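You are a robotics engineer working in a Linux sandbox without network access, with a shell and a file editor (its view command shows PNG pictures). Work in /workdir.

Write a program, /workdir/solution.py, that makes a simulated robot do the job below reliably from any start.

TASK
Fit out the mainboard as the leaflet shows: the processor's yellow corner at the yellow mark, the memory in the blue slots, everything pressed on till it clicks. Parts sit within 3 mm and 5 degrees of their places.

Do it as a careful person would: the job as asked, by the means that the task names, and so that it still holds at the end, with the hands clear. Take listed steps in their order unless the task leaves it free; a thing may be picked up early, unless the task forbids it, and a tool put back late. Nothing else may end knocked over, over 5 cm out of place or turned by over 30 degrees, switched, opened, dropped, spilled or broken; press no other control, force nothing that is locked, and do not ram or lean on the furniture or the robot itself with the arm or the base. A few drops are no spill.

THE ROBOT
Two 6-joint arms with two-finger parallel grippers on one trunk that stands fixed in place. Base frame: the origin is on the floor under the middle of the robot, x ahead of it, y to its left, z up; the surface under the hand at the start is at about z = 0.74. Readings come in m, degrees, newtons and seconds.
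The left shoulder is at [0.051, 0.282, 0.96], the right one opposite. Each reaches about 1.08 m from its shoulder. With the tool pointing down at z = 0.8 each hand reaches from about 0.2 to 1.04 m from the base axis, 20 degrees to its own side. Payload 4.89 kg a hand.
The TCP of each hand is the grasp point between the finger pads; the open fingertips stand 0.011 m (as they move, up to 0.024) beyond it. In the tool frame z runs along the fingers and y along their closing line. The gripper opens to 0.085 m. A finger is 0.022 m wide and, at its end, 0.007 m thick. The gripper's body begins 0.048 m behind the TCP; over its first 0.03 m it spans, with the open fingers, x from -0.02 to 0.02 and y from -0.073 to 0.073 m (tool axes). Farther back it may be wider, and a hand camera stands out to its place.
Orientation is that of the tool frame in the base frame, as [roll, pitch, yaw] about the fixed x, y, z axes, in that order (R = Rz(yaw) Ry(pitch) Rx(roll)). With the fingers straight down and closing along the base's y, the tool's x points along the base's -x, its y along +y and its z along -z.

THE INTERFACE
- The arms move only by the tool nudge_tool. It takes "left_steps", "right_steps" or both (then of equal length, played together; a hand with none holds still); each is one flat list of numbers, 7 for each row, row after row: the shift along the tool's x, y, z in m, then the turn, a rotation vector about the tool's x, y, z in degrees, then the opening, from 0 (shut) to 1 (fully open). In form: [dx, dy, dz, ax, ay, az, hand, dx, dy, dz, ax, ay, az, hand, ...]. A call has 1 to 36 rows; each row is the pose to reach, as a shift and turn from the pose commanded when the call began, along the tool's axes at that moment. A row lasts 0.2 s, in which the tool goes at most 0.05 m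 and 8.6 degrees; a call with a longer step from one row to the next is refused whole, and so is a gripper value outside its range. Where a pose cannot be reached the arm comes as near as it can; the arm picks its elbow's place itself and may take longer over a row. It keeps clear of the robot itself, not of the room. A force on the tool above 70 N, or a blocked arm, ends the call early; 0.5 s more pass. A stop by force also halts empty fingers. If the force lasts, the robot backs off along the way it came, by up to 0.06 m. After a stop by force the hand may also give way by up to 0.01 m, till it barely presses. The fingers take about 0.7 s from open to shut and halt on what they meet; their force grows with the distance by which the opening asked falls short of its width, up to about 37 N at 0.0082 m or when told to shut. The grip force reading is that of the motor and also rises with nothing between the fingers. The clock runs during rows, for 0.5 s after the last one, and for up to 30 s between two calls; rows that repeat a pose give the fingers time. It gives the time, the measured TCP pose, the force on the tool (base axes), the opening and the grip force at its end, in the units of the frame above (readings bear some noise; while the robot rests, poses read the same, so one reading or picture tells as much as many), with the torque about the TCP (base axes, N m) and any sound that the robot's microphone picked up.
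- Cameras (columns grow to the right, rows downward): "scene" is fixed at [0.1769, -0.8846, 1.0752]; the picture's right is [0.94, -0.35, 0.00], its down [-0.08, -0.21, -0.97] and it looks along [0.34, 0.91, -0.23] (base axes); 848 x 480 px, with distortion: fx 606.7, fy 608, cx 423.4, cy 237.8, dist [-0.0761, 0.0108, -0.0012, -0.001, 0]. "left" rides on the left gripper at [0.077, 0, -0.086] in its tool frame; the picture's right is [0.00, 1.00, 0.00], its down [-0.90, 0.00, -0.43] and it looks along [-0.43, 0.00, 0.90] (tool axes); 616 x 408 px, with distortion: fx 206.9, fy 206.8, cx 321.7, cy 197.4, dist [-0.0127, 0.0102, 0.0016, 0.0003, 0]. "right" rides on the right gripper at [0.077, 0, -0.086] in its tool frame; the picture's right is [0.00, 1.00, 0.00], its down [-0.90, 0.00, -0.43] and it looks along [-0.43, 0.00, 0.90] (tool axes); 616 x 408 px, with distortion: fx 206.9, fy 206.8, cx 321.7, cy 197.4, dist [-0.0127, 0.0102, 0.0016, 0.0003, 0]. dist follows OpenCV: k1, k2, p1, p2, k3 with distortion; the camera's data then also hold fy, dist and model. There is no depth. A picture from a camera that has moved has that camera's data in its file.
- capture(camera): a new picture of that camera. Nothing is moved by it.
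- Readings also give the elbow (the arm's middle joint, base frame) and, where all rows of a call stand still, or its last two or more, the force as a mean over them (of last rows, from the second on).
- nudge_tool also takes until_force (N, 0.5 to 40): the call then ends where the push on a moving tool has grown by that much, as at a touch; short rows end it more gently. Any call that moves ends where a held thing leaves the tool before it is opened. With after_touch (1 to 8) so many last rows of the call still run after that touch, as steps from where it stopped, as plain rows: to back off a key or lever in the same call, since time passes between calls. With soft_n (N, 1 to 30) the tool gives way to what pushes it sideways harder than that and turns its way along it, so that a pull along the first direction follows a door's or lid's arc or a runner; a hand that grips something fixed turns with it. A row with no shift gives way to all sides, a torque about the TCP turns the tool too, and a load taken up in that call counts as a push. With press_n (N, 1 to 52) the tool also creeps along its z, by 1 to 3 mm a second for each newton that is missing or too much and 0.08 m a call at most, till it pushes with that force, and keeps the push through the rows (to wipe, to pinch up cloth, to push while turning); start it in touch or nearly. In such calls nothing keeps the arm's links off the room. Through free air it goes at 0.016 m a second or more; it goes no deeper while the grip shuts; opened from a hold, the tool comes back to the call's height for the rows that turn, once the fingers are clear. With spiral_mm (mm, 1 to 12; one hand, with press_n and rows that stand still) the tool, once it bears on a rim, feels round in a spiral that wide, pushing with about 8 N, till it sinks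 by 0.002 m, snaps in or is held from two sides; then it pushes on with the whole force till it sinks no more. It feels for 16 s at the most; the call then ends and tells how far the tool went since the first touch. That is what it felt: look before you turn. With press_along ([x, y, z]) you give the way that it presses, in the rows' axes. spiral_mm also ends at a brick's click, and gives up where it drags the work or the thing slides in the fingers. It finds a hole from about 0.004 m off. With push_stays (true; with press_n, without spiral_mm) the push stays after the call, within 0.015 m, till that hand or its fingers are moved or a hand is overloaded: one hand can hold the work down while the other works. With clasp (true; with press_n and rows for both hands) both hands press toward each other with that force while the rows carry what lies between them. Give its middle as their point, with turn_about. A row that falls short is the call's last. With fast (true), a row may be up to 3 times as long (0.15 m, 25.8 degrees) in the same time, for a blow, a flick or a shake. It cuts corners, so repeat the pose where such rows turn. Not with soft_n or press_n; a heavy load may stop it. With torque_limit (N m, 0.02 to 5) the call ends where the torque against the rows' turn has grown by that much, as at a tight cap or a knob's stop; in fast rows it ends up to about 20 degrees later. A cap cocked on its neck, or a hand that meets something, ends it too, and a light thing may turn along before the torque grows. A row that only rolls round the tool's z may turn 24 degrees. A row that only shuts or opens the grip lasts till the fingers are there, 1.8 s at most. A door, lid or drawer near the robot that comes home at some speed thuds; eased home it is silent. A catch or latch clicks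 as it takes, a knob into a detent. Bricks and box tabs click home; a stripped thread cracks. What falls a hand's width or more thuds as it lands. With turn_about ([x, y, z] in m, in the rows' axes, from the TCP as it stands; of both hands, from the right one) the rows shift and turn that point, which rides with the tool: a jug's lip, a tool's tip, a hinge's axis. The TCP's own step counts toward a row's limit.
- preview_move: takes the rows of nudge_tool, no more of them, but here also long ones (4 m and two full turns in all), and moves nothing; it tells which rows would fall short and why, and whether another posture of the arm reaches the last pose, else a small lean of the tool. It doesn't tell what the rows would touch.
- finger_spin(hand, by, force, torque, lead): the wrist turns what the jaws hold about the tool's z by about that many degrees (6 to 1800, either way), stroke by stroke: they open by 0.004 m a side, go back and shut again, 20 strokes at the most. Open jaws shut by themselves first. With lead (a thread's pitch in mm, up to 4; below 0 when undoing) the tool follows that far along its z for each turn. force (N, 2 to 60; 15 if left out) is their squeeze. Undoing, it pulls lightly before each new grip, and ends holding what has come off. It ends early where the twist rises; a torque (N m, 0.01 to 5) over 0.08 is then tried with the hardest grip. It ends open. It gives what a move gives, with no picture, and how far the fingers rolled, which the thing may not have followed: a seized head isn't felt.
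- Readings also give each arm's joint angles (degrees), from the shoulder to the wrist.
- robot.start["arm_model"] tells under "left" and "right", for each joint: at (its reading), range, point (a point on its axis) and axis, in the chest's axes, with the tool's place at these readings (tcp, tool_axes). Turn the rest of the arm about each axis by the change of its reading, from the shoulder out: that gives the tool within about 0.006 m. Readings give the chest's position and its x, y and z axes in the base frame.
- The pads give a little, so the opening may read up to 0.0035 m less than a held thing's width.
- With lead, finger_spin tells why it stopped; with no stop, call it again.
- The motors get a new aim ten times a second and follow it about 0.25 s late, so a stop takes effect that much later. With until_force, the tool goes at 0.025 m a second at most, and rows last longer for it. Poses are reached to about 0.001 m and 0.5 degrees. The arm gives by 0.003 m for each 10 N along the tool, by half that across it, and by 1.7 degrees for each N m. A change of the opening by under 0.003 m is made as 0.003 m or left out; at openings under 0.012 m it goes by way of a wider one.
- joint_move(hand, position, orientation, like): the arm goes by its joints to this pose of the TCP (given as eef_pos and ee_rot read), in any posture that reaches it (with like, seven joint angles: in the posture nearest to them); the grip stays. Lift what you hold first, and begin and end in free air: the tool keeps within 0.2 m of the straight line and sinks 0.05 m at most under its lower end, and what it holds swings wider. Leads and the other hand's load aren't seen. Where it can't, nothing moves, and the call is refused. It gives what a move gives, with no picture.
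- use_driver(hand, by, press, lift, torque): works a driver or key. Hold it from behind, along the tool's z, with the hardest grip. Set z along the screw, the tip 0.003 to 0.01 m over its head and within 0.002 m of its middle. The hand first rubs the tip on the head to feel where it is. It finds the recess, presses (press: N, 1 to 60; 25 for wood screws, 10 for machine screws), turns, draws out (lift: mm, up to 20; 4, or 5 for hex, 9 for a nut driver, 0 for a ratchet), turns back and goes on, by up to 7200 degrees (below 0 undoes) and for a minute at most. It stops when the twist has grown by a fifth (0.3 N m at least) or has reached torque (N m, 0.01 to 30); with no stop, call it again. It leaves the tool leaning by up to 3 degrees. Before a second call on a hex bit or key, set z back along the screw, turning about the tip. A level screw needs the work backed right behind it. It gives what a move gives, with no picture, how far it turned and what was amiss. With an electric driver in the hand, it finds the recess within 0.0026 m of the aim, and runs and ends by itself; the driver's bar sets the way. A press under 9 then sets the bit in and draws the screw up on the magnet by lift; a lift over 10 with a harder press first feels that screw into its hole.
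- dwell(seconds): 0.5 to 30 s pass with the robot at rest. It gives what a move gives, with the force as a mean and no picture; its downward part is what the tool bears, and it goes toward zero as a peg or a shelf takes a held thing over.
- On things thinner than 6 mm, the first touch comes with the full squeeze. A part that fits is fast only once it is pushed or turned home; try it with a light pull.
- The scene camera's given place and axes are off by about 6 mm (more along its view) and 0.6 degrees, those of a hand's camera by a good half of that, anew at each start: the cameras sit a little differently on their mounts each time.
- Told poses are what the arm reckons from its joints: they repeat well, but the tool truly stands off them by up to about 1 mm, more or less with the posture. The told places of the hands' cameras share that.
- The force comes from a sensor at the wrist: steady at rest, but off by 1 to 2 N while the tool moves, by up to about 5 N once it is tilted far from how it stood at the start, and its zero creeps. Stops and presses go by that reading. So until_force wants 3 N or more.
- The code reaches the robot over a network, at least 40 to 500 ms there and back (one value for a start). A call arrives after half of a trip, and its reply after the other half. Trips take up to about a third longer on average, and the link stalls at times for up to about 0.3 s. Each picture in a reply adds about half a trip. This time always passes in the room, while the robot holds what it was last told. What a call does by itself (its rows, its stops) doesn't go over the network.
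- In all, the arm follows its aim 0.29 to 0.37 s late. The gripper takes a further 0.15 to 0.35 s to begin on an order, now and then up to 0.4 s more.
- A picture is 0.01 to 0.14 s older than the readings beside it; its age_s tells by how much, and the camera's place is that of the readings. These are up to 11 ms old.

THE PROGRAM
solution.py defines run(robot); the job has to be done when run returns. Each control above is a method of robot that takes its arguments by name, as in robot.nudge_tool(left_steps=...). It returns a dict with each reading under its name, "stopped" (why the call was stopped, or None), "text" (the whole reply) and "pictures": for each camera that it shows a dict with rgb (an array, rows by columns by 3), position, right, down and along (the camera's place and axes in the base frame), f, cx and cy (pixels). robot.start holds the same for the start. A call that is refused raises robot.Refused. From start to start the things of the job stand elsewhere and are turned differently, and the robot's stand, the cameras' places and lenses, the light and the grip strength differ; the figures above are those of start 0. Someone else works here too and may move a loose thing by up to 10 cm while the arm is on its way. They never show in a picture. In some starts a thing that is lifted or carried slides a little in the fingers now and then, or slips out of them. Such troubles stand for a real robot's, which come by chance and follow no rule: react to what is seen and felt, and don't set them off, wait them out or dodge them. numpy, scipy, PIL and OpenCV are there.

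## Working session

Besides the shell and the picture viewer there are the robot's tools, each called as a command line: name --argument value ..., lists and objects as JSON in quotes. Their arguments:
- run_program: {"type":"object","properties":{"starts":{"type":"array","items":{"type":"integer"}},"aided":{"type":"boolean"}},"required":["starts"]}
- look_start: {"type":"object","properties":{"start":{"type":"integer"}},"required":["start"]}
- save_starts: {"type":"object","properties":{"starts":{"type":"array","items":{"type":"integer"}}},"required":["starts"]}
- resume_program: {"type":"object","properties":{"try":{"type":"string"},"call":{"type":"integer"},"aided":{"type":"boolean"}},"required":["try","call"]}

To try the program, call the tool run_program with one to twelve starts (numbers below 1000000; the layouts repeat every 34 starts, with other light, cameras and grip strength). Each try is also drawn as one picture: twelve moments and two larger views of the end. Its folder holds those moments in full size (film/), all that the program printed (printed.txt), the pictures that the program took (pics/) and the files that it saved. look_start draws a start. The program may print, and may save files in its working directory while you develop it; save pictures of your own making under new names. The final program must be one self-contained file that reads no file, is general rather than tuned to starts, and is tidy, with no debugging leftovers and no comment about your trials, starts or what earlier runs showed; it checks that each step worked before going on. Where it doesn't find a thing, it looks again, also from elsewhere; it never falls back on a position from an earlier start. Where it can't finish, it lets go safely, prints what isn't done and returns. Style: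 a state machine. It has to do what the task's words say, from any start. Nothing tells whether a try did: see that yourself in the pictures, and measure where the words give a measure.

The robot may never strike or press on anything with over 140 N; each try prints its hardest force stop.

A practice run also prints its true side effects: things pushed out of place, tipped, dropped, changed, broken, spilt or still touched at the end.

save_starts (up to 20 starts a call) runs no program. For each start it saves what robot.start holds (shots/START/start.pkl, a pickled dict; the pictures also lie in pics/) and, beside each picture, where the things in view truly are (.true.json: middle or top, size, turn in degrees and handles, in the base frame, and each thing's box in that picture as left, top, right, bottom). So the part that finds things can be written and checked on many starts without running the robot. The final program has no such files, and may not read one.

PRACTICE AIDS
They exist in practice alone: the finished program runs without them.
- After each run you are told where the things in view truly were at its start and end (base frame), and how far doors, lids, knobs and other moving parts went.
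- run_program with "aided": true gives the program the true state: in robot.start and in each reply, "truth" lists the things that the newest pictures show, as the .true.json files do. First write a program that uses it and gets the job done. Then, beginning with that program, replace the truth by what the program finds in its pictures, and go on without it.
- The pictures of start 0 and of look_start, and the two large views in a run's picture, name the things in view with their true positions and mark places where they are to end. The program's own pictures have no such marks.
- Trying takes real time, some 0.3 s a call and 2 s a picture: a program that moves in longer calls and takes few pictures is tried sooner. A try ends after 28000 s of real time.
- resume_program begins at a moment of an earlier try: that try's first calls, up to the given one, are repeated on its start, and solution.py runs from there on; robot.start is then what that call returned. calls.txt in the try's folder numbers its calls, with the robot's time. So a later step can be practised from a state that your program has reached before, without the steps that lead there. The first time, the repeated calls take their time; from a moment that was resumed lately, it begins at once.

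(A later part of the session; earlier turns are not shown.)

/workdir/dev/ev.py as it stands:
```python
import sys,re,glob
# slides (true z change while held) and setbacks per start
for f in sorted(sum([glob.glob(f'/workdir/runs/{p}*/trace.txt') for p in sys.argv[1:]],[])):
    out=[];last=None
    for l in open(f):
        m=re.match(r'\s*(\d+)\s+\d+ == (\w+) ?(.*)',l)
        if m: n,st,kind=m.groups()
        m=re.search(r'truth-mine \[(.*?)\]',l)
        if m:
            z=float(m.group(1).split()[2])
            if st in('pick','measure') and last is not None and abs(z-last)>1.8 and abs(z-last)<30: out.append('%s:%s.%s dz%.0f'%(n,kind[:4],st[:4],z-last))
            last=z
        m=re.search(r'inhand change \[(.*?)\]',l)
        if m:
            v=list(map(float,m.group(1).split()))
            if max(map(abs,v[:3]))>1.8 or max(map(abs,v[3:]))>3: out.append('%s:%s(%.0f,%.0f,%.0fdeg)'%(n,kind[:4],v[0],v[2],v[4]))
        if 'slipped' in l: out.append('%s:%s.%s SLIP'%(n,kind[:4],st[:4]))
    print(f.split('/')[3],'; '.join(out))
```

```bash
cd /workdir/dev; cat src/h_job.py
```

```text
# ---------------------------------------------------------------------------------- the job

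TOUCH, NUDGE, PRESS, PUSH = 5, 9, 28, 34    # newtons
# Hand poses over the board (the left hand's; the right's are mirrored): place, roll, pitch, yaw.
CALIBRATION_POSES = [(30, 0, 90, 20, 0, 0), (20, 30, 75, 0, 0, 60), (10, 0, 80, 0, 0, 0),
                     (20, -30, 75, 0, 0, -60), (0, 0, 90, 0, -20, 0), (30, -10, 85, -30, 0, 0)]
SURVEY_PLACES = [(-133, 130), (7, 150), (127, 150), (127, 320), (7, 320), (-133, 320)]
# Where around its seat a part that does not go in is tried.
FEELERS = [(0, 0), (0.9, 0), (-0.9, 0), (0, 0.9), (0, -0.9)]
RESTING = doubt((8, 8, 0.25), (0.2, 0.2, 15))


class State(Enum):
    FIND_BOARD = auto()
    CALIBRATE = auto()
    SURVEY = auto()
    CHOOSE = auto()
    LOCATE = auto()
    PICK = auto()
    MEASURE = auto()
    SET_DOWN = auto()
    HAND_OVER = auto()
    INSERT = auto()
    PUSH_HOME = auto()
    RECOVER = auto()
    FINISH = auto()
    DONE = auto()


class Job:
    """The state machine: each state is a method that does its step and names the next state."""

    PATIENCE = 9    # setbacks that are borne on one part

    def __init__(self, robot):
        self.troubles = (Setback, robot.Refused)
        self.bench = Bench(robot)
        self.todo = [(kind, seat) for kind in KINDS for seat in kind.seats]
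        self.part = self.seat = self.route = self.source = None
        self.views, self.tried, self.setbacks = [], [], 0

    def run(self):
        state = State.FIND_BOARD
        while state is not State.DONE:
            try:
                state = getattr(self, state.name.lower())()
            except self.troubles as trouble:
                print(f'{self.part.kind.name if self.part else "survey"}, {state.name}: {trouble}')
                self.setbacks += 1
                state = State.RECOVER if self.setbacks <= self.PATIENCE else State.FINISH

    # -- getting to know the bench

    def find_board(self):
        bench, views = self.bench, []
        for hand in bench.hands:
            hand.move(shift(z=max(1070 - spot(hand.pose)[Z], 0)) @ hand.pose)
        for x, y in ((520, 230), (680, 200), (420, 160), (600, 330)):
            for hand in bench.hands:
                hand.move(shift(x + 15 * self.setbacks, hand.outward * y, 1070))
            views = views[-2:] + [hand.look() for hand in bench.hands]
            fits = search(BOARD, views, [], (600, 0), 350, attitudes(), [bench.table])
            if fits and fits[0].quality > 0.13:
                bench.board = levelled(fits[0].pose)
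                bench.fixtures, bench.parts = [Body(BOARD, bench.board)], []
                return State.CALIBRATE
        raise Setback('the mainboard is not in sight')

    def calibrate(self):
        """Measures each camera's mount on the board, and ties both arms to the board."""
        bench = self.bench
        for hand in bench.hands:
            bench.rest(hand.other)
            views = []
            for pose in np.multiply(CALIBRATION_POSES, [1, hand.outward] * 3):
                bench.travel(hand, bench.board @ shift(*pose[:3]) @ turn('xyz', pose[3:]))
                views.append(hand.look())
            mount, board = calibrate(views, bench.board)
            if hand is bench.hands[0]:
                bench.board = board
            hand.mount, hand.frame = hand.mount @ mount, bench.board @ inv(board) @ hand.frame
        bench.table = spot(bench.board)[Z] - BOARD_HEIGHT
        bench.fixtures = [Body(BOARD, bench.board)]
        return State.SURVEY

    def overview(self, offset=(0, 0, 0)):
        """Pictures of the whole bench."""
        bench, views = self.bench, []
        for hand in bench.hands[::-1]:
            bench.rest(hand.other)
            hand.opening = SPAN
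            for x, y in SURVEY_PLACES:
                pose = bench.board @ shift(x, hand.outward * y, 185) @ shift(*offset)
                if hand.reaches(pose):
                    bench.travel(hand, pose)
                    views.append(hand.look())
        return views

    def survey(self):
        """Finds the leaflet, the racks with their parts, and the parts that lie loose."""
        racked = {kind for rack in RACKS for kind, _ in rack.stock}
        missing = [LEAFLET, *RACKS[::-1], *(kind for kind, _ in self.todo if kind not in racked)]
        for offset in ((0, 0, 0), (-50, 60, -20), (-25, -60, 30)):
            views = self.overview(offset)
            missing = [thing for thing in missing if not self.discover(thing, views)]
            if not missing:
                return State.CHOOSE
        raise Setback('some things are not in sight')

    def discover(self, thing, views):
        bench = self.bench
        centre, reach, ways, least = spot(bench.board), (350, 480), attitudes(), 0.23
        if thing is LEAFLET:
            shape, centre, reach = LEAFLET_FOOT, centre + [270, 0, 0], (140, 350)
            ways = [way for way in ways if abs(yaw_of(way)) < 40]
        elif thing in RACKS:
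            shape = thing.stocked
        else:
            shape, least = thing.shape, thing.quality
            ways = attitudes(max(thing.symmetry, thing.lookalikes))
        fits = search(shape, views, bench.things(), centre, reach, ways, [bench.table])
        if not fits or fits[0].quality < least:
            return False
        pose = shift(*spot(fits[0].pose)[:2], bench.table) @ turn('z', yaw_of(fits[0].pose))
        if thing is LEAFLET:
            bench.fixtures.append(Body(LEAFLET, pose))
        elif thing in RACKS:
            bench.fixtures.append(Body(thing.shape, pose))
            bench.parts += [Part(kind, pose @ shift(*place)) for kind, place in thing.stock]
        else:
            bench.parts.append(Part(thing, right_way_round(thing, pose, views, bench.things())))
        return True

    # -- finding the next part

    def choose(self):
        if not self.todo:
            return State.FINISH
        kind, place = self.todo[0]
        self.seat = self.bench.board @ shift(*place)
        self.part = min((part for part in self.bench.parts if part.kind is kind and not part.seated),
                        key=lambda part: norm(part.middle - spot(self.seat)))
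        self.source, self.tried, self.setbacks = self.part.pose, [], 0
        return State.LOCATE

    def locate(self):
        part = self.part
        for guess in self.guesses():
            self.views = self.look_around(spot(guess, part.kind.shape.middle), 55, 85)
            fit = self.fit_at(guess, self.views)
            if fit.quality > part.kind.quality and apart(fit.pose, guess)[0] < 14:
                part.pose = right_way_round(part.kind, fit.pose, self.views, self.bench.things(part))
                return State.PICK
        raise Setback('it is not in sight')

    def guesses(self):
        """Poses that the part may have: as last known, then as found in ever wider searches."""
        yield self.part.pose
        yield from self.finds(self.views, self.part.middle, 110)
        for place in (self.part.middle, spot(self.source)):
            yield from self.finds(self.look_around(place, 90, 150), place, 170)
        yield from self.finds(self.overview(), spot(self.bench.board), (350, 480))

    def finds(self, views, centre, reach):
        """The likeliest poses of the part around a place, standing or fallen."""
        kind, others, table = self.part.kind, self.bench.things(self.part), self.bench.table
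        symmetry = max(kind.symmetry, kind.lookalikes)
        if kind.stands:
            fits = search(kind.shape, views, others, centre, reach, attitudes(symmetry), [table])
            yield from (fit.pose for fit in fits[:1] if fit.quality > 1.3 * kind.quality)
        fits = search(kind.shape, views, others, centre, reach, attitudes(symmetry, fallen=True),
                      table + np.array([0, 6, 13, 22]))
        fits = [fit for fit in fits if fit.quality > 0.7 * kind.quality]
        elsewhere = [fit for fit in fits if apart(fit.pose, fits[0].pose, kind.shape.middle)[0] > 15]
        yield from (fit.pose for fit in fits[:1] + elsewhere[:1])

    def look_around(self, point, spread, height):
        """Pictures of a place from three sides, by the nearer hand."""
        bench, views = self.bench, []
        hand = bench.nearer_hand(point)
        bench.rest(hand.other)
        hand.opening = SPAN
        places = [point + [x, hand.outward * y, height]
                  for x, y in ((40 + spread / 2, spread), (40 + spread / 2, -spread), (50 - spread, 0))]
        for place in places:
            for up, back in sorted(product(range(0, 150, 20), range(0, 240, 30)), key=sum):
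                pose = shift(*place + [-back, 0, up])
                if hand.reaches(shift(z=40) @ pose) and bench.is_free(hand, pose, pose, 22):
                    bench.travel(hand, pose)
                    views.append(hand.look())
                    break
        return views

    def fit_at(self, guess, views):
        """Fits the part near a guess; as standing upright unless the pictures clearly say no."""
        shape, others = self.part.kind.shape, self.bench.things(self.part)
        free = refine(shape, guess, views, others)
        if tilt_of(guess) > 12:
            return free
        pose = levelled(guess)
        ground = max(body.top_under(spot(pose, (0, 0, 5))) for body in others)
        if abs(ground - pose[Z, 3]) < 2.8:
            pose[Z, 3] = ground
        upright = refine(shape, pose, views, others, (pose, RESTING))
        if apart(upright.pose, free.pose, shape.middle)[0] > 1.5:
            pose = shift(*spot(free.pose)[:2], pose[Z, 3]) @ turn('z', yaw_of(free.pose))
            upright = max(upright, refine(shape, pose, views, others, (pose, RESTING)), key=quality)
        return upright if 1.3 * upright.quality > free.quality else free

    # -- taking it

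    def pick(self):
        part, bench = self.part, self.bench
        holds, nearer = [], bench.nearer_hand(part.middle)
        for hand, grasp in product(bench.hands, grasps_of(part.kind)):
            failures = sum(1.0 + 0.7 * np.allclose(grasp.hold[:3, :3], old.hold[:3, :3])
                           for old in self.tried[1:] if old.width == grasp.width)
            holds.append((hand, grasp._replace(cost=grasp.cost + failures + (hand is not nearer))))
        self.route = plan_route(bench, part, self.seat, holds)
        if not self.route:
            raise Setback('the fingers cannot get at it')
        stand = self.route.start
        self.source = part.pose = stand.pose
        self.tried.append(stand.grasp)
        if len(self.tried) > self.PATIENCE:
            return State.FINISH
        bench.rest(stand.hand.other)
        self.aim(stand)
        self.seize(stand)
        if stand.hand.feel(30, 18, (0, 0, 1), slow=0):
            part.hand_to(None)
            raise Setback('it does not come free')
        return State.MEASURE

    def aim(self, stand):
        """Brings the open hand before the part, and makes sure that the part is still there."""
        hand, part, others = stand.hand, self.part, self.bench.things(self.part)
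        hand.opening = stand.opening
        self.bench.travel(hand, part.pose @ stand.grasp.hold @ shift(z=APPROACH))
        prior = part.pose, doubt((0.25, 0.5, 0.05), 0.1, hand.pose)
        fit = refine(part.kind.shape, part.pose, [hand.look()], others, prior, (2.0, 1.0))
        if fit.quality < 0.4 * part.kind.quality and not part.holder:
            raise Setback('it is no longer where it was seen')
        if apart(fit.pose, part.pose)[0] < 2:
            part.pose = fit.pose
        hand.settle(part.pose @ stand.grasp.hold @ shift(z=APPROACH))

    def seize(self, stand):
        hand, width = stand.hand, stand.grasp.width
        target = self.part.pose @ stand.grasp.hold
        if hand.feel(APPROACH, TOUCH, -target[:3, Z], slow=14):
            if apart(hand.pose, target)[0] > 2:
                raise Setback('the fingers met something on their way')
            hand.move(shift(z=fingertip(width) - fingertip(stand.opening) + 0.3) @ hand.pose)
        hand.grip(0)
        if not -2.2 < hand.width - width < 2.6:
            raise Setback(f'the fingers closed to {hand.width:.1f} mm instead of {width} mm')
        self.part.hand_to(hand)

    def measure(self):
        """Holds the part over the board, where both cameras see how it sits in the fingers."""
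        part, bench = self.part, self.bench
        hand, shape, side = part.holder, part.kind.shape, -part.holder.outward
        station = bench.board @ shift(-65, 0, 105)
        facing = turn('z', side * (35 if hand.width < 15 and shape.radius > 40 else 55))
        pose = station @ facing @ shift(*-spot(part.place, shape.middle))
        while not bench.is_free(hand, pose, pose, 12) and pose[Z, 3] < bench.table + 300:
            station, pose = shift(z=15) @ station, shift(z=15) @ pose
        bench.travel(hand, pose)
        hand.other.opening = 15
        bench.travel(hand.other, station @ shift(40, side * 100, -15) @ turn('x', -side * 40)
                     @ shift(z=fingertip(0)))
        views = [hand.look(), hand.other.look()]
        held = register(views[0], bench.board) @ hand.pose
        register(views[1], bench.board)
        bench.rest(hand.other)

        play = doubt((3, 0.15, 4), (0.4, 6, 0.15), held)
        starts = [held @ stepped(part.place, [0, 0, -slide, 0, swing, 0], shape.middle)
                  for slide, swing in product((0, 5, 10, -4), (0, -0.25, 0.25))]
        fit = max((refine(shape, start, views, [], (start, play)) for start in starts), key=quality)
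        self.route = None;self.q=round(fit.quality,2)
        if fit.quality > 0.6 * part.kind.quality:
            part.place = inv(held) @ right_way_round(part.kind, fit.pose, views, [])
            hold = hand, Grasp(inv(part.place), hand.width, 0)
            self.route = plan_route(bench, part, self.seat, [hold])
        if not self.route:
            self.lay_down()
            raise Setback('it does not sit well in the fingers')
        if self.route.final:
            return State.INSERT
        return State.HAND_OVER if self.route.taker else State.SET_DOWN

    # -- changing the grasp

    def set_down(self):
        goal = self.route.goal
        self.bench.travel(goal.hand, shift(z=20) @ goal.pose @ goal.grasp.hold)
        if not goal.hand.feel(24, TOUCH):
            raise Setback('it does not meet the table')
        self.let_go(goal.hand, goal.opening)
        self.source = self.part.pose = goal.pose
        return State.LOCATE

    def lay_down(self):
        """Puts whatever the hand holds on a bare spot of the table, whichever way up."""
        part, hand = self.part, self.part.holder
        self.bench.rest(hand.other)
        self.bench.travel(hand, shift(z=130) @ free_patch(self.bench, part))
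        hand.feel(115, TOUCH, slow=36)
        self.let_go(hand, hand.width + 14)

    def hand_over(self):
        giver, taker = self.route.goal, self.route.taker
        self.bench.travel(giver.hand, giver.pose @ giver.grasp.hold)
        taker.hand.opening = taker.opening
        self.bench.travel(taker.hand, self.part.pose @ taker.grasp.hold @ shift(z=2 * APPROACH))
        taker.hand.move(self.part.pose @ taker.grasp.hold @ shift(z=APPROACH))
        self.aim(taker)
        self.seize(taker)
        self.let_go(giver.hand, giver.opening, 2 * APPROACH)
        self.bench.rest(giver.hand)
        return State.MEASURE

    @staticmethod
    def let_go(hand, opening, distance=APPROACH):
        if hand.load:
            hand.load.hand_to(None)
        hand.grip(opening)
        hand.feel(distance, 20, hand.pose[:3, Z], slow=0)

    # -- fitting it

    def insert(self):
        """Lowers the part into its seat and, where the fingers have room, presses it home."""
        part, goal = self.part, self.route.goal
        hand, kind = goal.hand, part.kind
        seated = shift(z=-kind.catch) @ goal.pose
        self.bench.travel(hand, shift(z=kind.rim + 14) @ seated @ goal.grasp.hold)
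        home = inv(register(hand.look(), self.bench.board)) @ seated @ goal.grasp.hold
        clicks = hand.clicks
        for x, y in FEELERS if self.setbacks else FEELERS[:1]:
            hand.settle(shift(x, y, kind.rim + 7) @ home)
            if not hand.feel(kind.rim + 14, TOUCH if kind.sunken else NUDGE):
                raise Setback('it does not meet its seat')
            height = spot(hand.pose)[Z] - spot(home)[Z]
            if height < kind.catch + 1.5 or hand.clicks > clicks:
                break
            hand.move(shift(z=8) @ hand.pose)
        else:
            raise Setback(f'it stands {height:.1f} mm above its seat')
        if not kind.sunken:
            hand.press(max(height, 0), PRESS)
        self.let_go(hand, goal.opening)
        self.source = part.pose = seated
        return self.tick_off() if kind.clicks and hand.clicks > clicks else State.PUSH_HOME

    def push_home(self):
        """Presses the part on with the shut fingers; without a click, touch and sight decide."""
        part, hand, kind = self.part, self.route.goal.hand, self.part.kind
        others, clicks, heights = self.bench.things(part), hand.clicks, []
        hand.grip(0)
        for x, y in kind.push_at:
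            top = Body(kind.shape, shift()).top_under(np.array([x, y, 200.0]))
            holds = [(hand, Grasp(shift(x, y, top) @ turn('z', yaw) @ lean @ shift(z=fingertip(0)), 0, 0))
                     for yaw in (45, 135, 225, 315) for lean in (shift(), turn('y', -15) @ shift(10))]
            stands = cheapest(holds, [Site([shift(z=1) @ part.pose], [1], others)])
            if not stands:
                raise Setback('the fingers cannot get at it to press it')
            home = part.pose @ stands[0][0].grasp.hold
            self.bench.travel(hand, shift(z=kind.rim + 6) @ home)
            hand.feel(kind.rim + 12, TOUCH)
            if spot(hand.pose)[Z] - spot(home)[Z] < kind.catch + 2:
                hand.press(kind.catch, PUSH if kind.clicks else PRESS / 2)
            heights.append(spot(hand.pose)[Z] - spot(home)[Z])
            hand.move(shift(z=APPROACH) @ home)
            if kind.clicks and hand.clicks > clicks:
                return self.tick_off()
        view = hand.look()
        register(view, self.bench.board)
        fit = refine(kind.shape, part.pose, [view], others, (part.pose, RESTING))
        distance, angle = apart(fit.pose, part.pose)
        if not -3.5 < max(heights) < 0.6 or distance > 2 or angle > 3:
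            raise Setback(f'it is {max(heights):.1f} mm above and {distance:.1f} mm beside its place')
        return self.tick_off()

    def tick_off(self):
        self.part.seated = True
        self.todo.pop(0)
        return State.CHOOSE

    # -- when things go wrong, and at the end

    def recover(self):
        """Frees the empty hands, and takes the part up again from wherever it is now."""
        part = self.part
        for hand in self.bench.hands:
            if not hand.load and spot(hand.pose)[Z] < self.bench.table + 240:
                self.let_go(hand, max(hand.opening, hand.width + 5 * (hand.opening == 0)))
        if not part:
            return State.FIND_BOARD
        if part.holder:
            self.bench.rest(part.holder.other)
            part.holder.feel(25, 18, (0, 0, 1), slow=0)
            return State.MEASURE
        drift = part.middle - spot(self.source, part.kind.shape.middle)
        part.pose = shift(*drift[:2]) @ self.source
        return State.LOCATE

    def finish(self):
        """Lets go of what is still held, takes the hands clear and tells what is left undone."""
        for hand in sorted(self.bench.hands, key=lambda hand: bool(hand.load)):
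            try:
                if hand.load:
                    self.lay_down()
                self.bench.rest(hand)
            except self.troubles as trouble:
                print(f'the {hand.side} hand stays where it is: {trouble}')
        if self.todo:
            print('not fitted:', ', '.join(kind.name for kind, _ in self.todo))
        else:
            print('the mainboard is fitted out')
        return State.DONE


def run(robot):
    Job(robot).run()
```

```bash
cd /workdir/dev; cat build.py harness.py trace.py quick.py edit.py tr sh py; cat viz.py
```

```text
import sys,glob
src=''.join(open(f).read() for f in sorted(glob.glob('/workdir/dev/src/*.py')))
src=src.rstrip()+'\n'
open('/workdir/dev/core.py','w').write(src)
if len(sys.argv)>1:
    extra=''.join('\n\n'+open('/workdir/dev/'+f).read() for f in sys.argv[1:] if f!='final')
    open('/workdir/solution.py','w').write(src+extra)
import pickle,time as _t
np.set_printoptions(precision=1,suppress=True,linewidth=200)
LOG=[];TRUTH={};TAG=['']
class Spy:
    def __init__(s,r): s.r=r;s.start=r.start;s.Refused=r.Refused;s.n=0;s.last=r.start
    def __getattr__(s,k):
        f=getattr(s.r,k)
        def g(**a):
            s.n+=1;r=f(**a);s.last={**s.last,**r};return r
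        return g
_look=Hand.look
def _l(H):
    v=_look(H);v.i=H.robot.n
    LOG.append(dict(n=H.robot.n,tag=TAG[0],side=H.side,pose=v.pose,hands=[(h.pose,h.width) for h in (H,H.other)],gains=TABLE_GREY/np.median(H.table_colours,0),truth=H.robot.last.get('truth'),board=BENCH[0].board,
        fixtures=[(SHAPES.index(b.shape),b.pose) for b in BENCH[0].fixtures],parts=[(KINDS.index(p.kind),p.pose,bool(p.holder),p.seated) for p in BENCH[0].parts]))
    pickle.dump(LOG,open('log.pkl','wb'));return v
Hand.look=_l
SHAPES=[BOARD,LEAFLET]+[r.shape for r in RACKS]
BENCH=[None];_bi=Bench.__init__
def _b(s,r): _bi(s,r);BENCH[0]=s
Bench.__init__=_b
import traceback
_F=open('trace.txt','w');JOB=[None]
def T(*a):
    r=BENCH[0].hands[0].robot;print('%4d %6.0f'%(r.n,r.last['time']),*a,file=_F,flush=True)
def B(p):
    b=BENCH[0].board;p=inv(b)@p if b is not None else p
    return '[%.1f %.1f %.1f y%.1f t%.1f]'%(*spot(p),yaw_of(p),tilt_of(p))
def _desc(s):
    if s is None or s.pose is None: return '-'
    at=s.pose@s.grasp.hold;return '%s(w%.1f o%.0f y%.0f t%.0f c%.1f+%.1f)'%(s.hand.side[0],s.grasp.width,s.opening,yaw_of(at),tilt_of(at),s.cost,s.grasp.cost)
def _truth(J):
    if not J.part: return ''
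    r=BENCH[0].hands[0].robot;L=[t for t in r.last.get('truth') or [] if J.part.kind.name in t['name']]
    if not L: return ''
    t=min(L,key=lambda t:norm(np.array(t['centre'])*1e3-J.part.middle))
    return 'truth-mine %s yaw %.1f tilt %.1f'%(np.array(t['centre'])*1e3-J.part.middle,t['yaw']+90,t['tilt'])
def _wrap_state(name):
    f=getattr(Job,name)
    def g(J):
        JOB[0]=J;TAG[0]=name;c=_t.process_time();T('==',name,J.part.kind.name if J.part else '')
        try: return f(J)
        except Exception as e:
            T('!!',repr(e),'' if isinstance(e,Setback) else traceback.format_exc(),[B(h.pose) for h in J.bench.hands]);raise
        finally:
            if name!='choose': T('   end cpu %.1f'%(_t.process_time()-c),B(J.part.pose) if J.part else '',_truth(J))
    setattr(Job,name,g)
for _s in State:
    if _s is not State.DONE: _wrap_state(_s.name.lower())
def _wrap(owner,name,say):
    f=getattr(owner,name) if owner else globals()[name]
    def g(*a,**k):
        r=f(*a,**k);s=say(r,*a,**k)
        if s: T('  ',name,s)
        return r
    if owner: setattr(owner,name,g)
    else: globals()[name]=g
import sys as _sys
_wrap(None,'plan_route',lambda r,*a:'NONE' if not r else _desc(r.start)+('=>' if r.final else '->')+_desc(r.goal)+(' taker '+_desc(r.taker) if r.taker else ''))
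_wrap(None,'search',lambda r,*a:' '.join('%s q%.2f'%(B(f.pose),f.quality) for f in r[:1]) or 'nothing')
_wrap(None,'refine',lambda r,sh,p,*a,**k:'%s q%.2f moved %.1f %.1f'%(B(r.pose),r.quality,*apart(r.pose,p,sh.middle)) if _sys._getframe(2).f_code.co_name in dir(Job) else '')
_wrap(None,'calibrate',lambda r,*a:'mount %s board %s'%(step_between(np.eye(4),r[0])*[1,1,1,57.3,57.3,57.3],spot(r[1])))
_wrap(None,'register',lambda r,v,b:'%s'%(spot(r@b)-spot(b)))
_wrap(Hand,'feel',lambda r,h,d,f,*a,**k:'%s %.0f %gN -> %s %s F%s w%.1f clicks %d'%(h.side[0],d,f,r,B(h.pose),h.force,h.width,h.clicks))
_wrap(Hand,'grip',lambda r,h,o:'%s %.1f -> %.1f F%s'%(h.side[0],o,h.width,h.force))
_m=Job.measure
def _measure(J):
    p0=J.part.place;h=J.part.holder
    try: return _m(J)
    finally:
        if J.part.holder: T('   inhand change',step_between(p0,J.part.place,J.part.kind.shape.middle)*[1,1,1,57.3,57.3,57.3],'q',getattr(J,'q',None))
Job.measure=_measure
_fin=Job.finish
def _finish(J):
    if J.todo and J.part and SKIP:
        print('SKIP',J.part.kind.name);T('SKIP')
        if J.part.holder:
            try: J.lay_down()
            except Exception: return _fin(J)
        J.tick_off();return State.CHOOSE
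    return _fin(J)
Job.finish=_finish;SKIP=True;Job.PATIENCE=4
_print=print
def print(*a,**k):
    if k or a[0] in('CRASH','calls'): return _print(*a,**k)
    T('PRINT',*a)
def run(robot):
    J=Job(Spy(robot))
    if 'PRE' in globals(): PRE(J)
    try: J.run()
    except Exception as e: print('CRASH',repr(e))
    r=J.bench.hands[0].robot;print('calls',r.n,'time',r.last['time'])
def _quick(J):
    bench=J.bench
    for r,p in zip(RACKS,[(-150,-234),(20,-336),(60,256),(-115,255)]):
        pose=bench.board@shift(*p,-19.6);bench.fixtures.append(Body(r.shape,pose));bench.parts+=[Part(k,pose@shift(*q)) for k,q in r.stock]
    bench.fixtures.append(Body(LEAFLET,bench.board@shift(225,-30,-19.6)))
    if LOOSE:
        views=J.overview()
        for k in (PROCESSOR_SINK,FAN,SQUARE_SINK,NARROW_SINK,NARROW_SINK): J.discover(k,views)
    return State.CHOOSE
Job.survey=_quick;LOOSE=True
def sub(p,*pairs):
    s=open(p).read()
    for a,b in pairs:
        assert a in s,(p,a);s=s.replace(a,b)
    open(p,'w').write(s)
def between(p,a,b,new):
    s=open(p).read();i=s.index(a);j=s.index(b,i+1) if b else len(s)
    open(p,'w').write(s[:i]+new+s[j:])
#!/bin/bash
# tr run_start 'pattern' nlines [occurrence]
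awk -v p="$2" -v N="$3" -v K="${4:-1}" '$0~p{k++; if(k==K)f=1} f&&!/register/{print; if(++n>=N)exit}' /workdir/runs/$1/trace.txt | sed -E 's/^ *([0-9]+) +[0-9]+ +/\1 /; s/ clicks/ c/; s/end cpu [0-9.]+/end/; s/truth-mine/T/; s/  +/ /g' | cut -c1-135
#!/bin/bash
sed -E 's/^ *([0-9]+) +[0-9]+ +/\1 /; s/ clicks/ c/; s/end cpu [0-9.]+/end/; s/truth-mine/T/; s/  +/ /g; s/ F\[[^]]*\]//' | cut -c1-150
#!/bin/bash
rm -f /tmp/m.png; cd /workdir/dev; python3 build.py; (echo "from viz import *"; cat) > _tmp.py; OMP_NUM_THREADS=1 OPENBLAS_NUM_THREADS=1 python3 _tmp.py "$@"
import pickle,glob,json,os
from core import *
np.set_printoptions(precision=2,suppress=True,linewidth=200)
def pic(f):
    p=json.load(open(f[:-4]+'.json'));p['rgb']=cv2.imread(f)[:,:,::-1].copy();return p
class Run:
    def __init__(s,d):
        d=sorted(glob.glob(f'/workdir/runs/{d}'+('' if '_' in d else '*')))[0];s.d=d
        s.log=pickle.load(open(d+'/log.pkl','rb'))
        F=sorted([f for f in glob.glob(d+'/pics/*.png') if int(os.path.basename(f).split('_')[0])>0],key=lambda f:int(os.path.basename(f).split('_')[0]))
        F=F[len(F)-len(s.log):] if len(F)>len(s.log) else F
        s.name=d.split('start')[-1]
        s.e={int(os.path.basename(f).split('_')[0]):(f,l) for f,l in zip(F,s.log)};s.c={};s.ids=list(s.e)
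    def __getitem__(s,i):
        if i not in s.c:
            f,l=s.e[i];v=View(pic(f),l['pose'].copy(),l['gains'],[Body(gripper(round(min(w,85))),p) for p,w in l['hands']]);v.l=l;v.i=i;s.c[i]=v
        return s.c[i]
    def tag(s,t,side=None): return [s[i] for i in s.ids if s.e[i][1]['tag']==t and side in(None,s.e[i][1]['side'])]
def runs(p): return [Run(os.path.basename(d)) for d in sorted(glob.glob(f'/workdir/runs/{p}_*'),key=lambda d:int(d.split('start')[-1]))]
SHAPES=[BOARD,LEAFLET]+[r.shape for r in RACKS]
import time
def draw(v,bodies,at=None,half=None,size=450,col=(255,0,255),raw=False,blockers=()):
    if at is None: c=v.size/2;hx,hy=v.size/2
    else: c=v.project(np.array([at]))[0];hx=hy=half/v.grain(at)
    k=size/2/hx;M=np.array([[k,0,k*(hx-c[0])],[0,k,k*(hy-c[1])]])
    im=cv2.warpAffine(v.rgb,M,(size,int(2*hy*k)),flags=cv2.INTER_CUBIC);im=np.ascontiguousarray((255*np.clip(im/255,0,1)**.75).astype(np.uint8))
    for b in bodies:
        eye=spot(inv(b.pose),v.eye)
        if (b.shape.tones==TONE['other']).all() or raw:
            P,T,A,B=b.shape.edges;s=P-eye;P=P[np.sum(s*A,1)*np.sum(s*B,1)<0]
            P=P[b.shape.cast(eye,P)[0]>norm(P-eye,axis=1)-.5]
        else:
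            P=b.shape.outline(eye,0.5).points;P=P[~hidden(v.eye,carry(b.pose,P),[*v.hands,*blockers])]
        P=carry(b.pose,P);P=P[carry(inv(v.pose),P)[:,2]>5]
        for u in v.project(P)@M[:,:2].T+M[:,2]:
            if abs(u).max()<5000: cv2.circle(im,tuple(np.round(u*16).astype(int)),12,col,-1,cv2.LINE_AA,4)
    cv2.putText(im,str(getattr(v,'i','')),(3,14),0,.5,(255,255,0),1)
    return im
def sheet(ims,cols):
    H=max(i.shape[0] for i in ims);W=max(i.shape[1] for i in ims)
    ims=[cv2.copyMakeBorder(i,0,H-i.shape[0],0,W-i.shape[1],0) for i in ims]
    while len(ims)%cols: ims.append(ims[0]*0)
    cv2.imwrite('/tmp/m.png',np.vstack([np.hstack(ims[i:i+cols]) for i in range(0,len(ims),cols)])[:,:,::-1])
def plane(v,T,u,w,k=6,tick=5):
    """rectified picture of the xy plane of frame T (x right, y up) with ticks"""
    a,b=np.meshgrid(np.arange(u[0],u[1],1/k),np.arange(w[1],w[0],-1/k))
    uv=v.project(carry(T,np.c_[a.ravel(),b.ravel(),a.ravel()*0])).reshape(*a.shape,2).astype(np.float32)
    im=np.ascontiguousarray((255*np.clip(cv2.remap(v.rgb,uv,None,cv2.INTER_CUBIC)/255,0,1)**.7).astype(np.uint8))
    xs=[x for x in range(int(u[0]),int(u[1])) if x%tick==0];ys=[y for y in range(int(w[0]),int(w[1])) if y%tick==0]
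    for x in xs:
        for y in ys: cv2.circle(im,(round((x-u[0])*k),round((w[1]-y)*k)),1 if x%(2*tick)==0 and y%(2*tick)==0 else 0,(255,0,255),-1)
        if x%(2*tick)==0: cv2.putText(im,str(x),(int((x-u[0])*k)-8,10),0,.35,(255,255,0),1)
    for y in ys:
        if y%(2*tick)==0: cv2.putText(im,str(y),(0,int((w[1]-y)*k)+4),0,.35,(255,255,0),1)
    return im
if os.path.exists('/tmp/m.png'): os.remove('/tmp/m.png')
NAMES={k.name:k for k in KINDS};NAMES['blue network card']=NETWORK_CARD;NAMES['red video card']=VIDEO_CARD
def tpose(t):
    k=NAMES[t['name']];P=turn('z',t['yaw']+90);m=k.shape.middle.copy()
    if k is PROCESSOR_SINK: m[2]=18
    return shift(*(np.array(t['centre'])*1e3-spot(P,m)))@P
def truths(vs):
    T=[]
    for v in vs:
        for t in v.l['truth'] or []:
            if t['name'] in NAMES and not any(t['name']==u['name'] and norm(np.subtract(t['centre'],u['centre']))<.008 for u in T): T.append(t)
    return [(NAMES[t['name']],tpose(t),t['tilt']) for t in T]
RPOS=[(-150,-234),(20,-336),(60,256),(-115,255)]
def tboard(R):
    P=[p for k,p,_ in truths([R[i] for i in R.ids[:2]]) if k is VIDEO_CARD]
    c=[t for i in R.ids[:2] for t in R.e[i][1]['truth'] if t['name']=='red video card'][0]['centre']
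    return shift(c[0]*1e3+89,c[1]*1e3-262.8,759.6)
def tfix(R):
    b=tboard(R);return [Body(BOARD,b)]+[Body(r.shape,b@shift(*p,-19.6)) for r,p in zip(RACKS,RPOS)]
def err(k,p,q):
    n=max(k.symmetry,k.lookalikes);d=spot(p,k.shape.middle)-spot(q,k.shape.middle)
    return np.r_[d,tilt_of(p),(yaw_of(p)-yaw_of(q)+180/n)%(360/n)-180/n]
def cases(p='010'):
    for R in runs(p):
        if not R.tag('survey'): continue
        fx=tfix(R)+[Body(TABLE,shift(z=740))]
        for n,k in NAMES.items():
            vs=R.tag(n if 'card' not in n else 'security module')[:3]
            if not vs or n in('network card','video card'): continue
            T=truths(vs[-1:]);aim=spot(vs[-1].l['hands'][0][0]);c=[t for t in T if t[0] is k]
            if not c: continue
            _,P,tilt=min(c,key=lambda t:norm((spot(t[1])-aim)[:2]))
            if tilt>3 or (k is NARROW_SINK and R.name in('14','32')): continue
            yield R,k,P,vs,fx+[Body(kk.shape,p) for kk,p,_ in T if p is not P]
class Fake:
    start=pickle.load(open('../shots/0/start.pkl','rb'))
def bench_of(R):
    B=Bench(Fake);B.board=tboard(R);B.fixtures=tfix(R);L=pickle.load(open(R.d+'/leaf.pkl','rb'));B.fixtures.append(Body(LEAFLET,shift(*spot(L)[:2],740)@turn('z',yaw_of(L))))
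    for r,F in zip(RACKS,B.fixtures[1:]): B.parts+=[Part(k,F.pose@shift(*p)) for k,p in r.stock]
    B.parts+=[Part(k,shift(*spot(p)[:2],740)@turn('z',yaw_of(p))) for k,p,_ in truths(R.tag('survey')) if k in(FAN,PROCESSOR_SINK,NARROW_SINK,SQUARE_SINK)]
    for h in B.hands: h.reading=shift(420,h.outward*480,1000)
    return B
def desc(s):
    if s is None or s.pose is None: return '-'
    at=s.pose@s.grasp.hold;return '%s(w%.0f o%.0f y%.0f t%.0f c%.1f+%.1f)'%(s.hand.side[0],s.grasp.width,s.opening,yaw_of(at),tilt_of(at),s.cost,s.grasp.cost)
def rdesc(r): return 'NONE' if not r else desc(r.start)+('=>' if r.final else '->')+desc(r.goal)+(' taker '+desc(r.taker) if r.taker else '')
def pairs(R,kind=None):
    """measure pairs: (views, kind, believed pose)"""
    I=[i for i in R.ids if R.e[i][1]['tag']=='measure']
    for a,b in zip(I,I[1:]):
        la,lb=R.e[a][1],R.e[b][1]
        if lb['n']!=la['n']+1: continue
        k,p=[(KINDS[k],p) for k,p,h,s in la['parts'] if h][0]
        if kind in(None,k): yield [R[a],R[b]],k,p
def others_of(l,skip):
    return [Body(TABLE,shift(z=spot(l['board'])[Z]-19.6))]+[Body(SHAPES[s],p) for s,p in l['fixtures']]+[Body(KINDS[k].shape,p) for j,(k,p,h,s) in enumerate(l['parts']) if j!=skip]
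def located(R):
    """(ids of 3 locate views, aim id, part index, kind, pose as picked)"""
    for n,i in enumerate(R.ids):
        l=R.e[i][1]
        if l['tag']=='pick' and R.e[R.ids[n-1]][1]['tag']=='locate':
            at=spot(l['hands'][0][0],(0,0,-65))
            j=int(np.argmin([norm(spot(p,KINDS[k].shape.middle)-at)+1e3*s for k,p,h,s in l['parts']]))
            yield R.ids[n-3:n],i,j,KINDS[l['parts'][j][0]],l['parts'][j][1]
```

```bash
cd /workdir; ls runs/013_start24 | head; ls runs/013_start24/film | head -20; cd dev; python3 ev.py 013 | head -60; ./tr 013_start24 '== locate' 110 | grep -v refine | head -90
```

```text
calls.txt
film
film.png
log.pkl
pics
printed.txt
solution.py
trace.txt
00_0s.png
01_53s.png
02_137s.png
03_222s.png
04_345s.png
05_535s.png
06_814s.png
07_1005s.png
08_1241s.png
09_1527s.png
10_1880s.png
11_2265s.png
013_start10 76:proc.meas dz-3; 232:push(0,-0,-4deg); 264:push(0,-0,-4deg); 295:push(0,-0,-4deg); 997:memo.meas dz-14; 1143:coin.meas dz6; 1143:coin(5,-6,2deg)
013_start2 128:proc.meas dz3; 128:proc(0,-3,-0deg); 166:push(0,1,-4deg); 197:push(-0,-0,-3deg); 228:push(0,0,-4deg); 259:push(0,0,-4deg); 497:memo.meas SLIP; 560:memo.meas SLIP; 584:memo.meas dz-2; 942:memo.inse SLIP; 1050:secu.meas dz-4; 1050:secu(-0,4,-1deg); 1081:coin.meas SLIP; 1151:netw.pick dz-14; 1159:netw.meas dz13; 1159:netw(2,-14,0deg)
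013_start24 243:push(-0,-2,2deg); 1134:secu.meas dz-4; 1134:secu(-0,4,1deg)
013_start3 546:push(0,0,-4deg); 607:squa(0,3,6deg); 775:memo(0,-4,0deg); 781:memo.inse SLIP; 1005:memo.meas dz3; 1005:memo(-0,-4,0deg); 1151:memo.inse SLIP; 1195:memo.meas dz-13; 1271:memo.inse SLIP; 1397:secu.meas dz-2; 1397:secu(-1,2,-2deg); 1429:coin.meas SLIP
013_start7 150:push(0,-0,-4deg); 180:push(1,0,-4deg); 210:push(0,0,-5deg); 240:push(0,0,-4deg); 324:narr.pick dz-30; 857:memo.meas dz-15; 975:coin.meas dz5; 975:coin(4,-4,1deg)
013_start8 249:push(-0,-1,-4deg); 311:cool(0,-0,-1deg); 983:memo.meas dz-15; 1102:secu.meas dz-2; 1133:coin.meas dz11; 1133:coin(8,-11,-9deg); 1147:coin(-0,-0,6deg); 1189:coin.meas dz-4; 1189:coin(-3,3,-7deg)
61 == locate processor
68 end [-149.1 -209.4 -5.8 y0.1 t0.1] T [ 1.1 -0.5 -0.4] yaw 0.0 tilt 0.0
68 == pick processor
68 plan_route r(w37.5 o60 y-0 t0 c0.0+0.0)=>r(w37.5 o46 y-0 t0 c1.3+0.0)
74 feel r 45 5N -> False [-149.2 -209.3 14.6 y0.3 t0.1] F[ 1.1 -0.9 0. ] w59.3 c 0
75 grip r 0.0 -> 37.6 F[ 0.4 -0.4 0.3]
76 feel r 30 18N -> False [-149.4 -209.3 44.7 y-0.0 t0.2] F[ 0.4 -0.6 -0.7] w37.6 c 0
76 end [-149.5 -209.4 24.1 y0.1 t0.1] T [ 1.5 -0.5 -0.3] yaw 0.0 tilt 1.0
76 == measure processor
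82 plan_route r(w37.6 o46 y-0 t1 c1.4+0.0)=>r(w37.6 o46 y-0 t1 c1.4+0.0)
82 end [-64.7 -0.1 102.6 y55.0 t0.5] T [0.5 0.5 0.2] yaw 55.0 tilt 1.0
82 inhand change [-0.6 -0. 0.1 0.6 0.4 -0. ] q 0.44
82 == insert processor
89 feel r 18 5N -> True [35.7 1.1 27.9 y0.2 t0.6] F[ 1.3 -0.5 1.1] w37.6 c 0
90 grip r 45.6 -> 46.4 F[ 1.1 -1. 0.5]
91 feel r 45 20N -> False [35.5 0.7 72.6 y0.2 t0.6] F[ 1.5 -0.7 -0.7] w46.4 c 0
91 end [35.0 0.0 3.0 y0.0 t0.0] T [ 0.9 0.1 -0.2] yaw 0.0 tilt 0.0
91 == push_home processor
92 grip r 0.0 -> 0.0 F[ 1.5 -0.3 -0.4]
95 feel r 16 5N -> True [35.1 0.5 30.9 y45.1 t0.4] F[ 0.9 -0.4 0.9] w0.0 c 0
96 feel r 13 14N -> True [35.2 0.5 30.8 y45.1 t0.3] F[ 0.5 -0.6 2.1] w0.0 c 0
98 end [35.0 0.0 3.0 y0.0 t0.0] T [ 0.9 0.1 -0.2] yaw 0.0 tilt 0.0
98 == choose processor
98 == locate processor heat sink
104 end [-36.0 -247.1 -21.0 y45.8 t0.1] T [ 1.3 -0.2 2.5] yaw 226.0 tilt 0.0
104 == pick processor heat sink
104 plan_route r(w58.0 o80 y45 t0 c0.2+0.0)=>r(w58.0 o72 y-0 t0 c0.4+0.0)
110 feel r 45 5N -> False [-35.7 -247.2 11.1 y46.0 t0.4] F[0.8 0. 1. ] w80.2 c 0
111 grip r 0.0 -> 58.1 F[ 0.9 -0.3 1.4]
112 feel r 30 18N -> False [-35.5 -247.2 40.7 y46.0 t0.4] F[ 1. 0. -2.] w58.1 c 0
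112 end [-35.6 -247.5 8.4 y-134.2 t0.1] T [0.8 0.2 3.1] yaw 226.0 tilt 0.0
112 == measure processor heat sink
118 plan_route r(w58.1 o72 y-0 t1 c0.4+0.0)=>r(w58.1 o72 y-0 t1 c0.4+0.0)
118 end [-64.3 0.0 89.2 y-125.1 t0.9] T [ 0.4 -0.3 2.3] yaw 235.0 tilt 1.0
118 inhand change [-0.1 0. 0.2 -0. -0.3 0. ] q 0.46
118 == insert processor heat sink
125 feel r 20 9N -> True [35.4 0.3 38.5 y0.2 t0.5] F[-0.8 -0.6 0.9] w58.1 c 0
126 feel r 20 28N -> True [35.5 0.1 37.5 y0.3 t0.5] F[ 0.8 -1.5 -0.5] w58.1 c 0
127 grip r 72.1 -> 72.6 F[ 1.1 -1.1 -0.4]
128 feel r 45 20N -> False [36.0 -0.3 82.8 y0.3 t0.5] F[ 1.6 -0.2 -0.3] w72.6 c 0
128 end [35.0 0.0 7.4 y180.0 t0.0] T [0.9 0.1 2.1] yaw 180.0 tilt 0.0
128 == push_home processor heat sink
129 grip r 0.0 -> 0.0 F[ 1.3 -0.1 -0.3]
133 feel r 18 5N -> True [35.1 -0.1 62.0 y45.1 t0.3] F[ 0.2 -0.5 0.6] w0.0 c 0
134 feel r 10 14N -> True [35.0 -0.1 61.9 y45.1 t0.3] F[-0.2 -0.6 0.9] w0.0 c 0
136 end [35.0 0.0 7.4 y180.0 t0.0] T [0.9 0.1 2.1] yaw 180.0 tilt 0.0
136 == choose processor heat sink
136 == locate push pin
142 end [81.3 -335.2 -16.0 y14.6 t0.0] T [ 1.5 0.5 -0.3] yaw 0.0 tilt 0.0
142 == pick push pin
142 plan_route r(w12.0 o34 y-1 t0 c0.0+0.0)=>r(w12.0 o20 y30 t0 c0.7+0.0)
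148 feel r 45 5N -> False [81.2 -335.4 31.5 y-0.2 t0.3] F[ 0.6 -0.7 0.1] w33.8 c 0
149 grip r 0.0 -> 12.2 F[0.6 0.3 0.2]
150 feel r 30 18N -> False [81.3 -335.3 61.4 y-0.2 t0.3] F[ 1. -0.1 -0.8] w12.2 c 0
150 end [81.0 -335.3 13.9 y-0.4 t0.0] T [ 1.7 0.6 -0.1] yaw 0.0 tilt 0.0
150 == measure push pin
156 plan_route r(w12.2 o20 y45 t0 c0.8+0.0)=>r(w12.2 o20 y45 t0 c0.8+0.0)
156 end [-64.8 0.1 85.4 y54.7 t0.5] T [0.7 0.2 0.4] yaw 55.0 tilt 0.0
156 inhand change [ 0.2 -0.3 -0.5 -0. 0.4 0. ] q 0.32
156 == insert push pin
163 feel r 27 9N -> True [72.6 37.5 52.8 y45.2 t0.7] F[ 1.3 -0.6 0.5] w12.2 c 0
165 feel r 24 28N -> True [73.5 38.8 42.7 y45.2 t1.0] F[ 4.7 1.1 -0.2] w12.2 c 1
166 grip r 20.2 -> 20.1 F[ 0.9 -0.2 0.6]
167 feel r 45 20N -> False [72.2 38.4 87.7 y45.2 t0.5] F[ 1.2 -0.1 -0.4] w20.1 c 1
167 end [72.5 37.5 0.9 y45.0 t0.0] T [ 1.2 0.8 -0.1] yaw 46.0 tilt 2.0
167 == choose push pin
167 == locate push pin
173 end [41.4 -335.3 -16.2 y-7.7 t0.0] T [ 1.4 0.3 -0.1] yaw 0.0 tilt 0.0
173 == pick push pin
173 plan_route r(w12.0 o34 y7 t0 c0.0+0.0)=>r(w12.0 o20 y-30 t0 c0.2+0.0)
179 feel r 45 5N -> False [40.9 -334.9 31.3 y7.1 t0.2] F[ 0.9 -0.5 0.2] w33.4 c 1
180 grip r 0.0 -> 12.2 F[ 0.9 -0.2 0.2]
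181 feel r 30 18N -> False [40.7 -334.9 60.9 y7.1 t0.2] F[ 0.9 -0.6 0.3] w12.2 c 1
181 end [41.0 -335.3 13.4 y7.3 t0.0] T [1.8 0.4 0.3] yaw 0.0 tilt 0.0
181 == measure push pin
187 plan_route r(w12.2 o20 y-46 t1 c0.3+0.0)=>r(w12.2 o20 y-46 t1 c0.3+0.0)
187 end [-65.5 -0.4 84.4 y55.4 t0.7] T [1.3 0.6 0.4] yaw 48.0 tilt 0.0
187 inhand change [-0.2 0. -0.6 0.1 0.6 0. ] q 0.35
187 == insert push pin
194 feel r 27 9N -> True [71.7 -36.5 52.8 y-45.2 t1.0] F[ 0.7 -0.2 0.5] w12.2 c 1
196 feel r 23 28N -> True [72.3 -37.0 42.3 y-45.2 t1.0] F[ 0.4 -1. 0.9] w11.8 c 2
197 grip r 20.2 -> 20.5 F[ 0.6 -0.3 0.4]
198 feel r 45 20N -> False [71.2 -36.7 88.0 y-45.2 t1.0] F[ 0.8 0.7 -0.1] w20.5 c 2
198 end [72.5 -37.5 0.9 y-45.0 t0.0] T [ 1.6 0.8 -1.1] yaw -53.0 tilt 0.0
198 == choose push pin
198 == locate push pin
204 end [1.5 -335.3 -16.2 y-6.8 t0.0] T [ 1.3 0.2 -0. ] yaw 0.0 tilt 0.0
204 == pick push pin
204 plan_route r(w12.0 o34 y-7 t0 c0.0+0.0)=>r(w12.0 o20 y-30 t0 c0.7+0.0)
210 feel r 45 5N -> False [1.5 -334.9 31.2 y-6.6 t0.3] F[ 1.3 -0.8 0.5] w33.8 c 2
```

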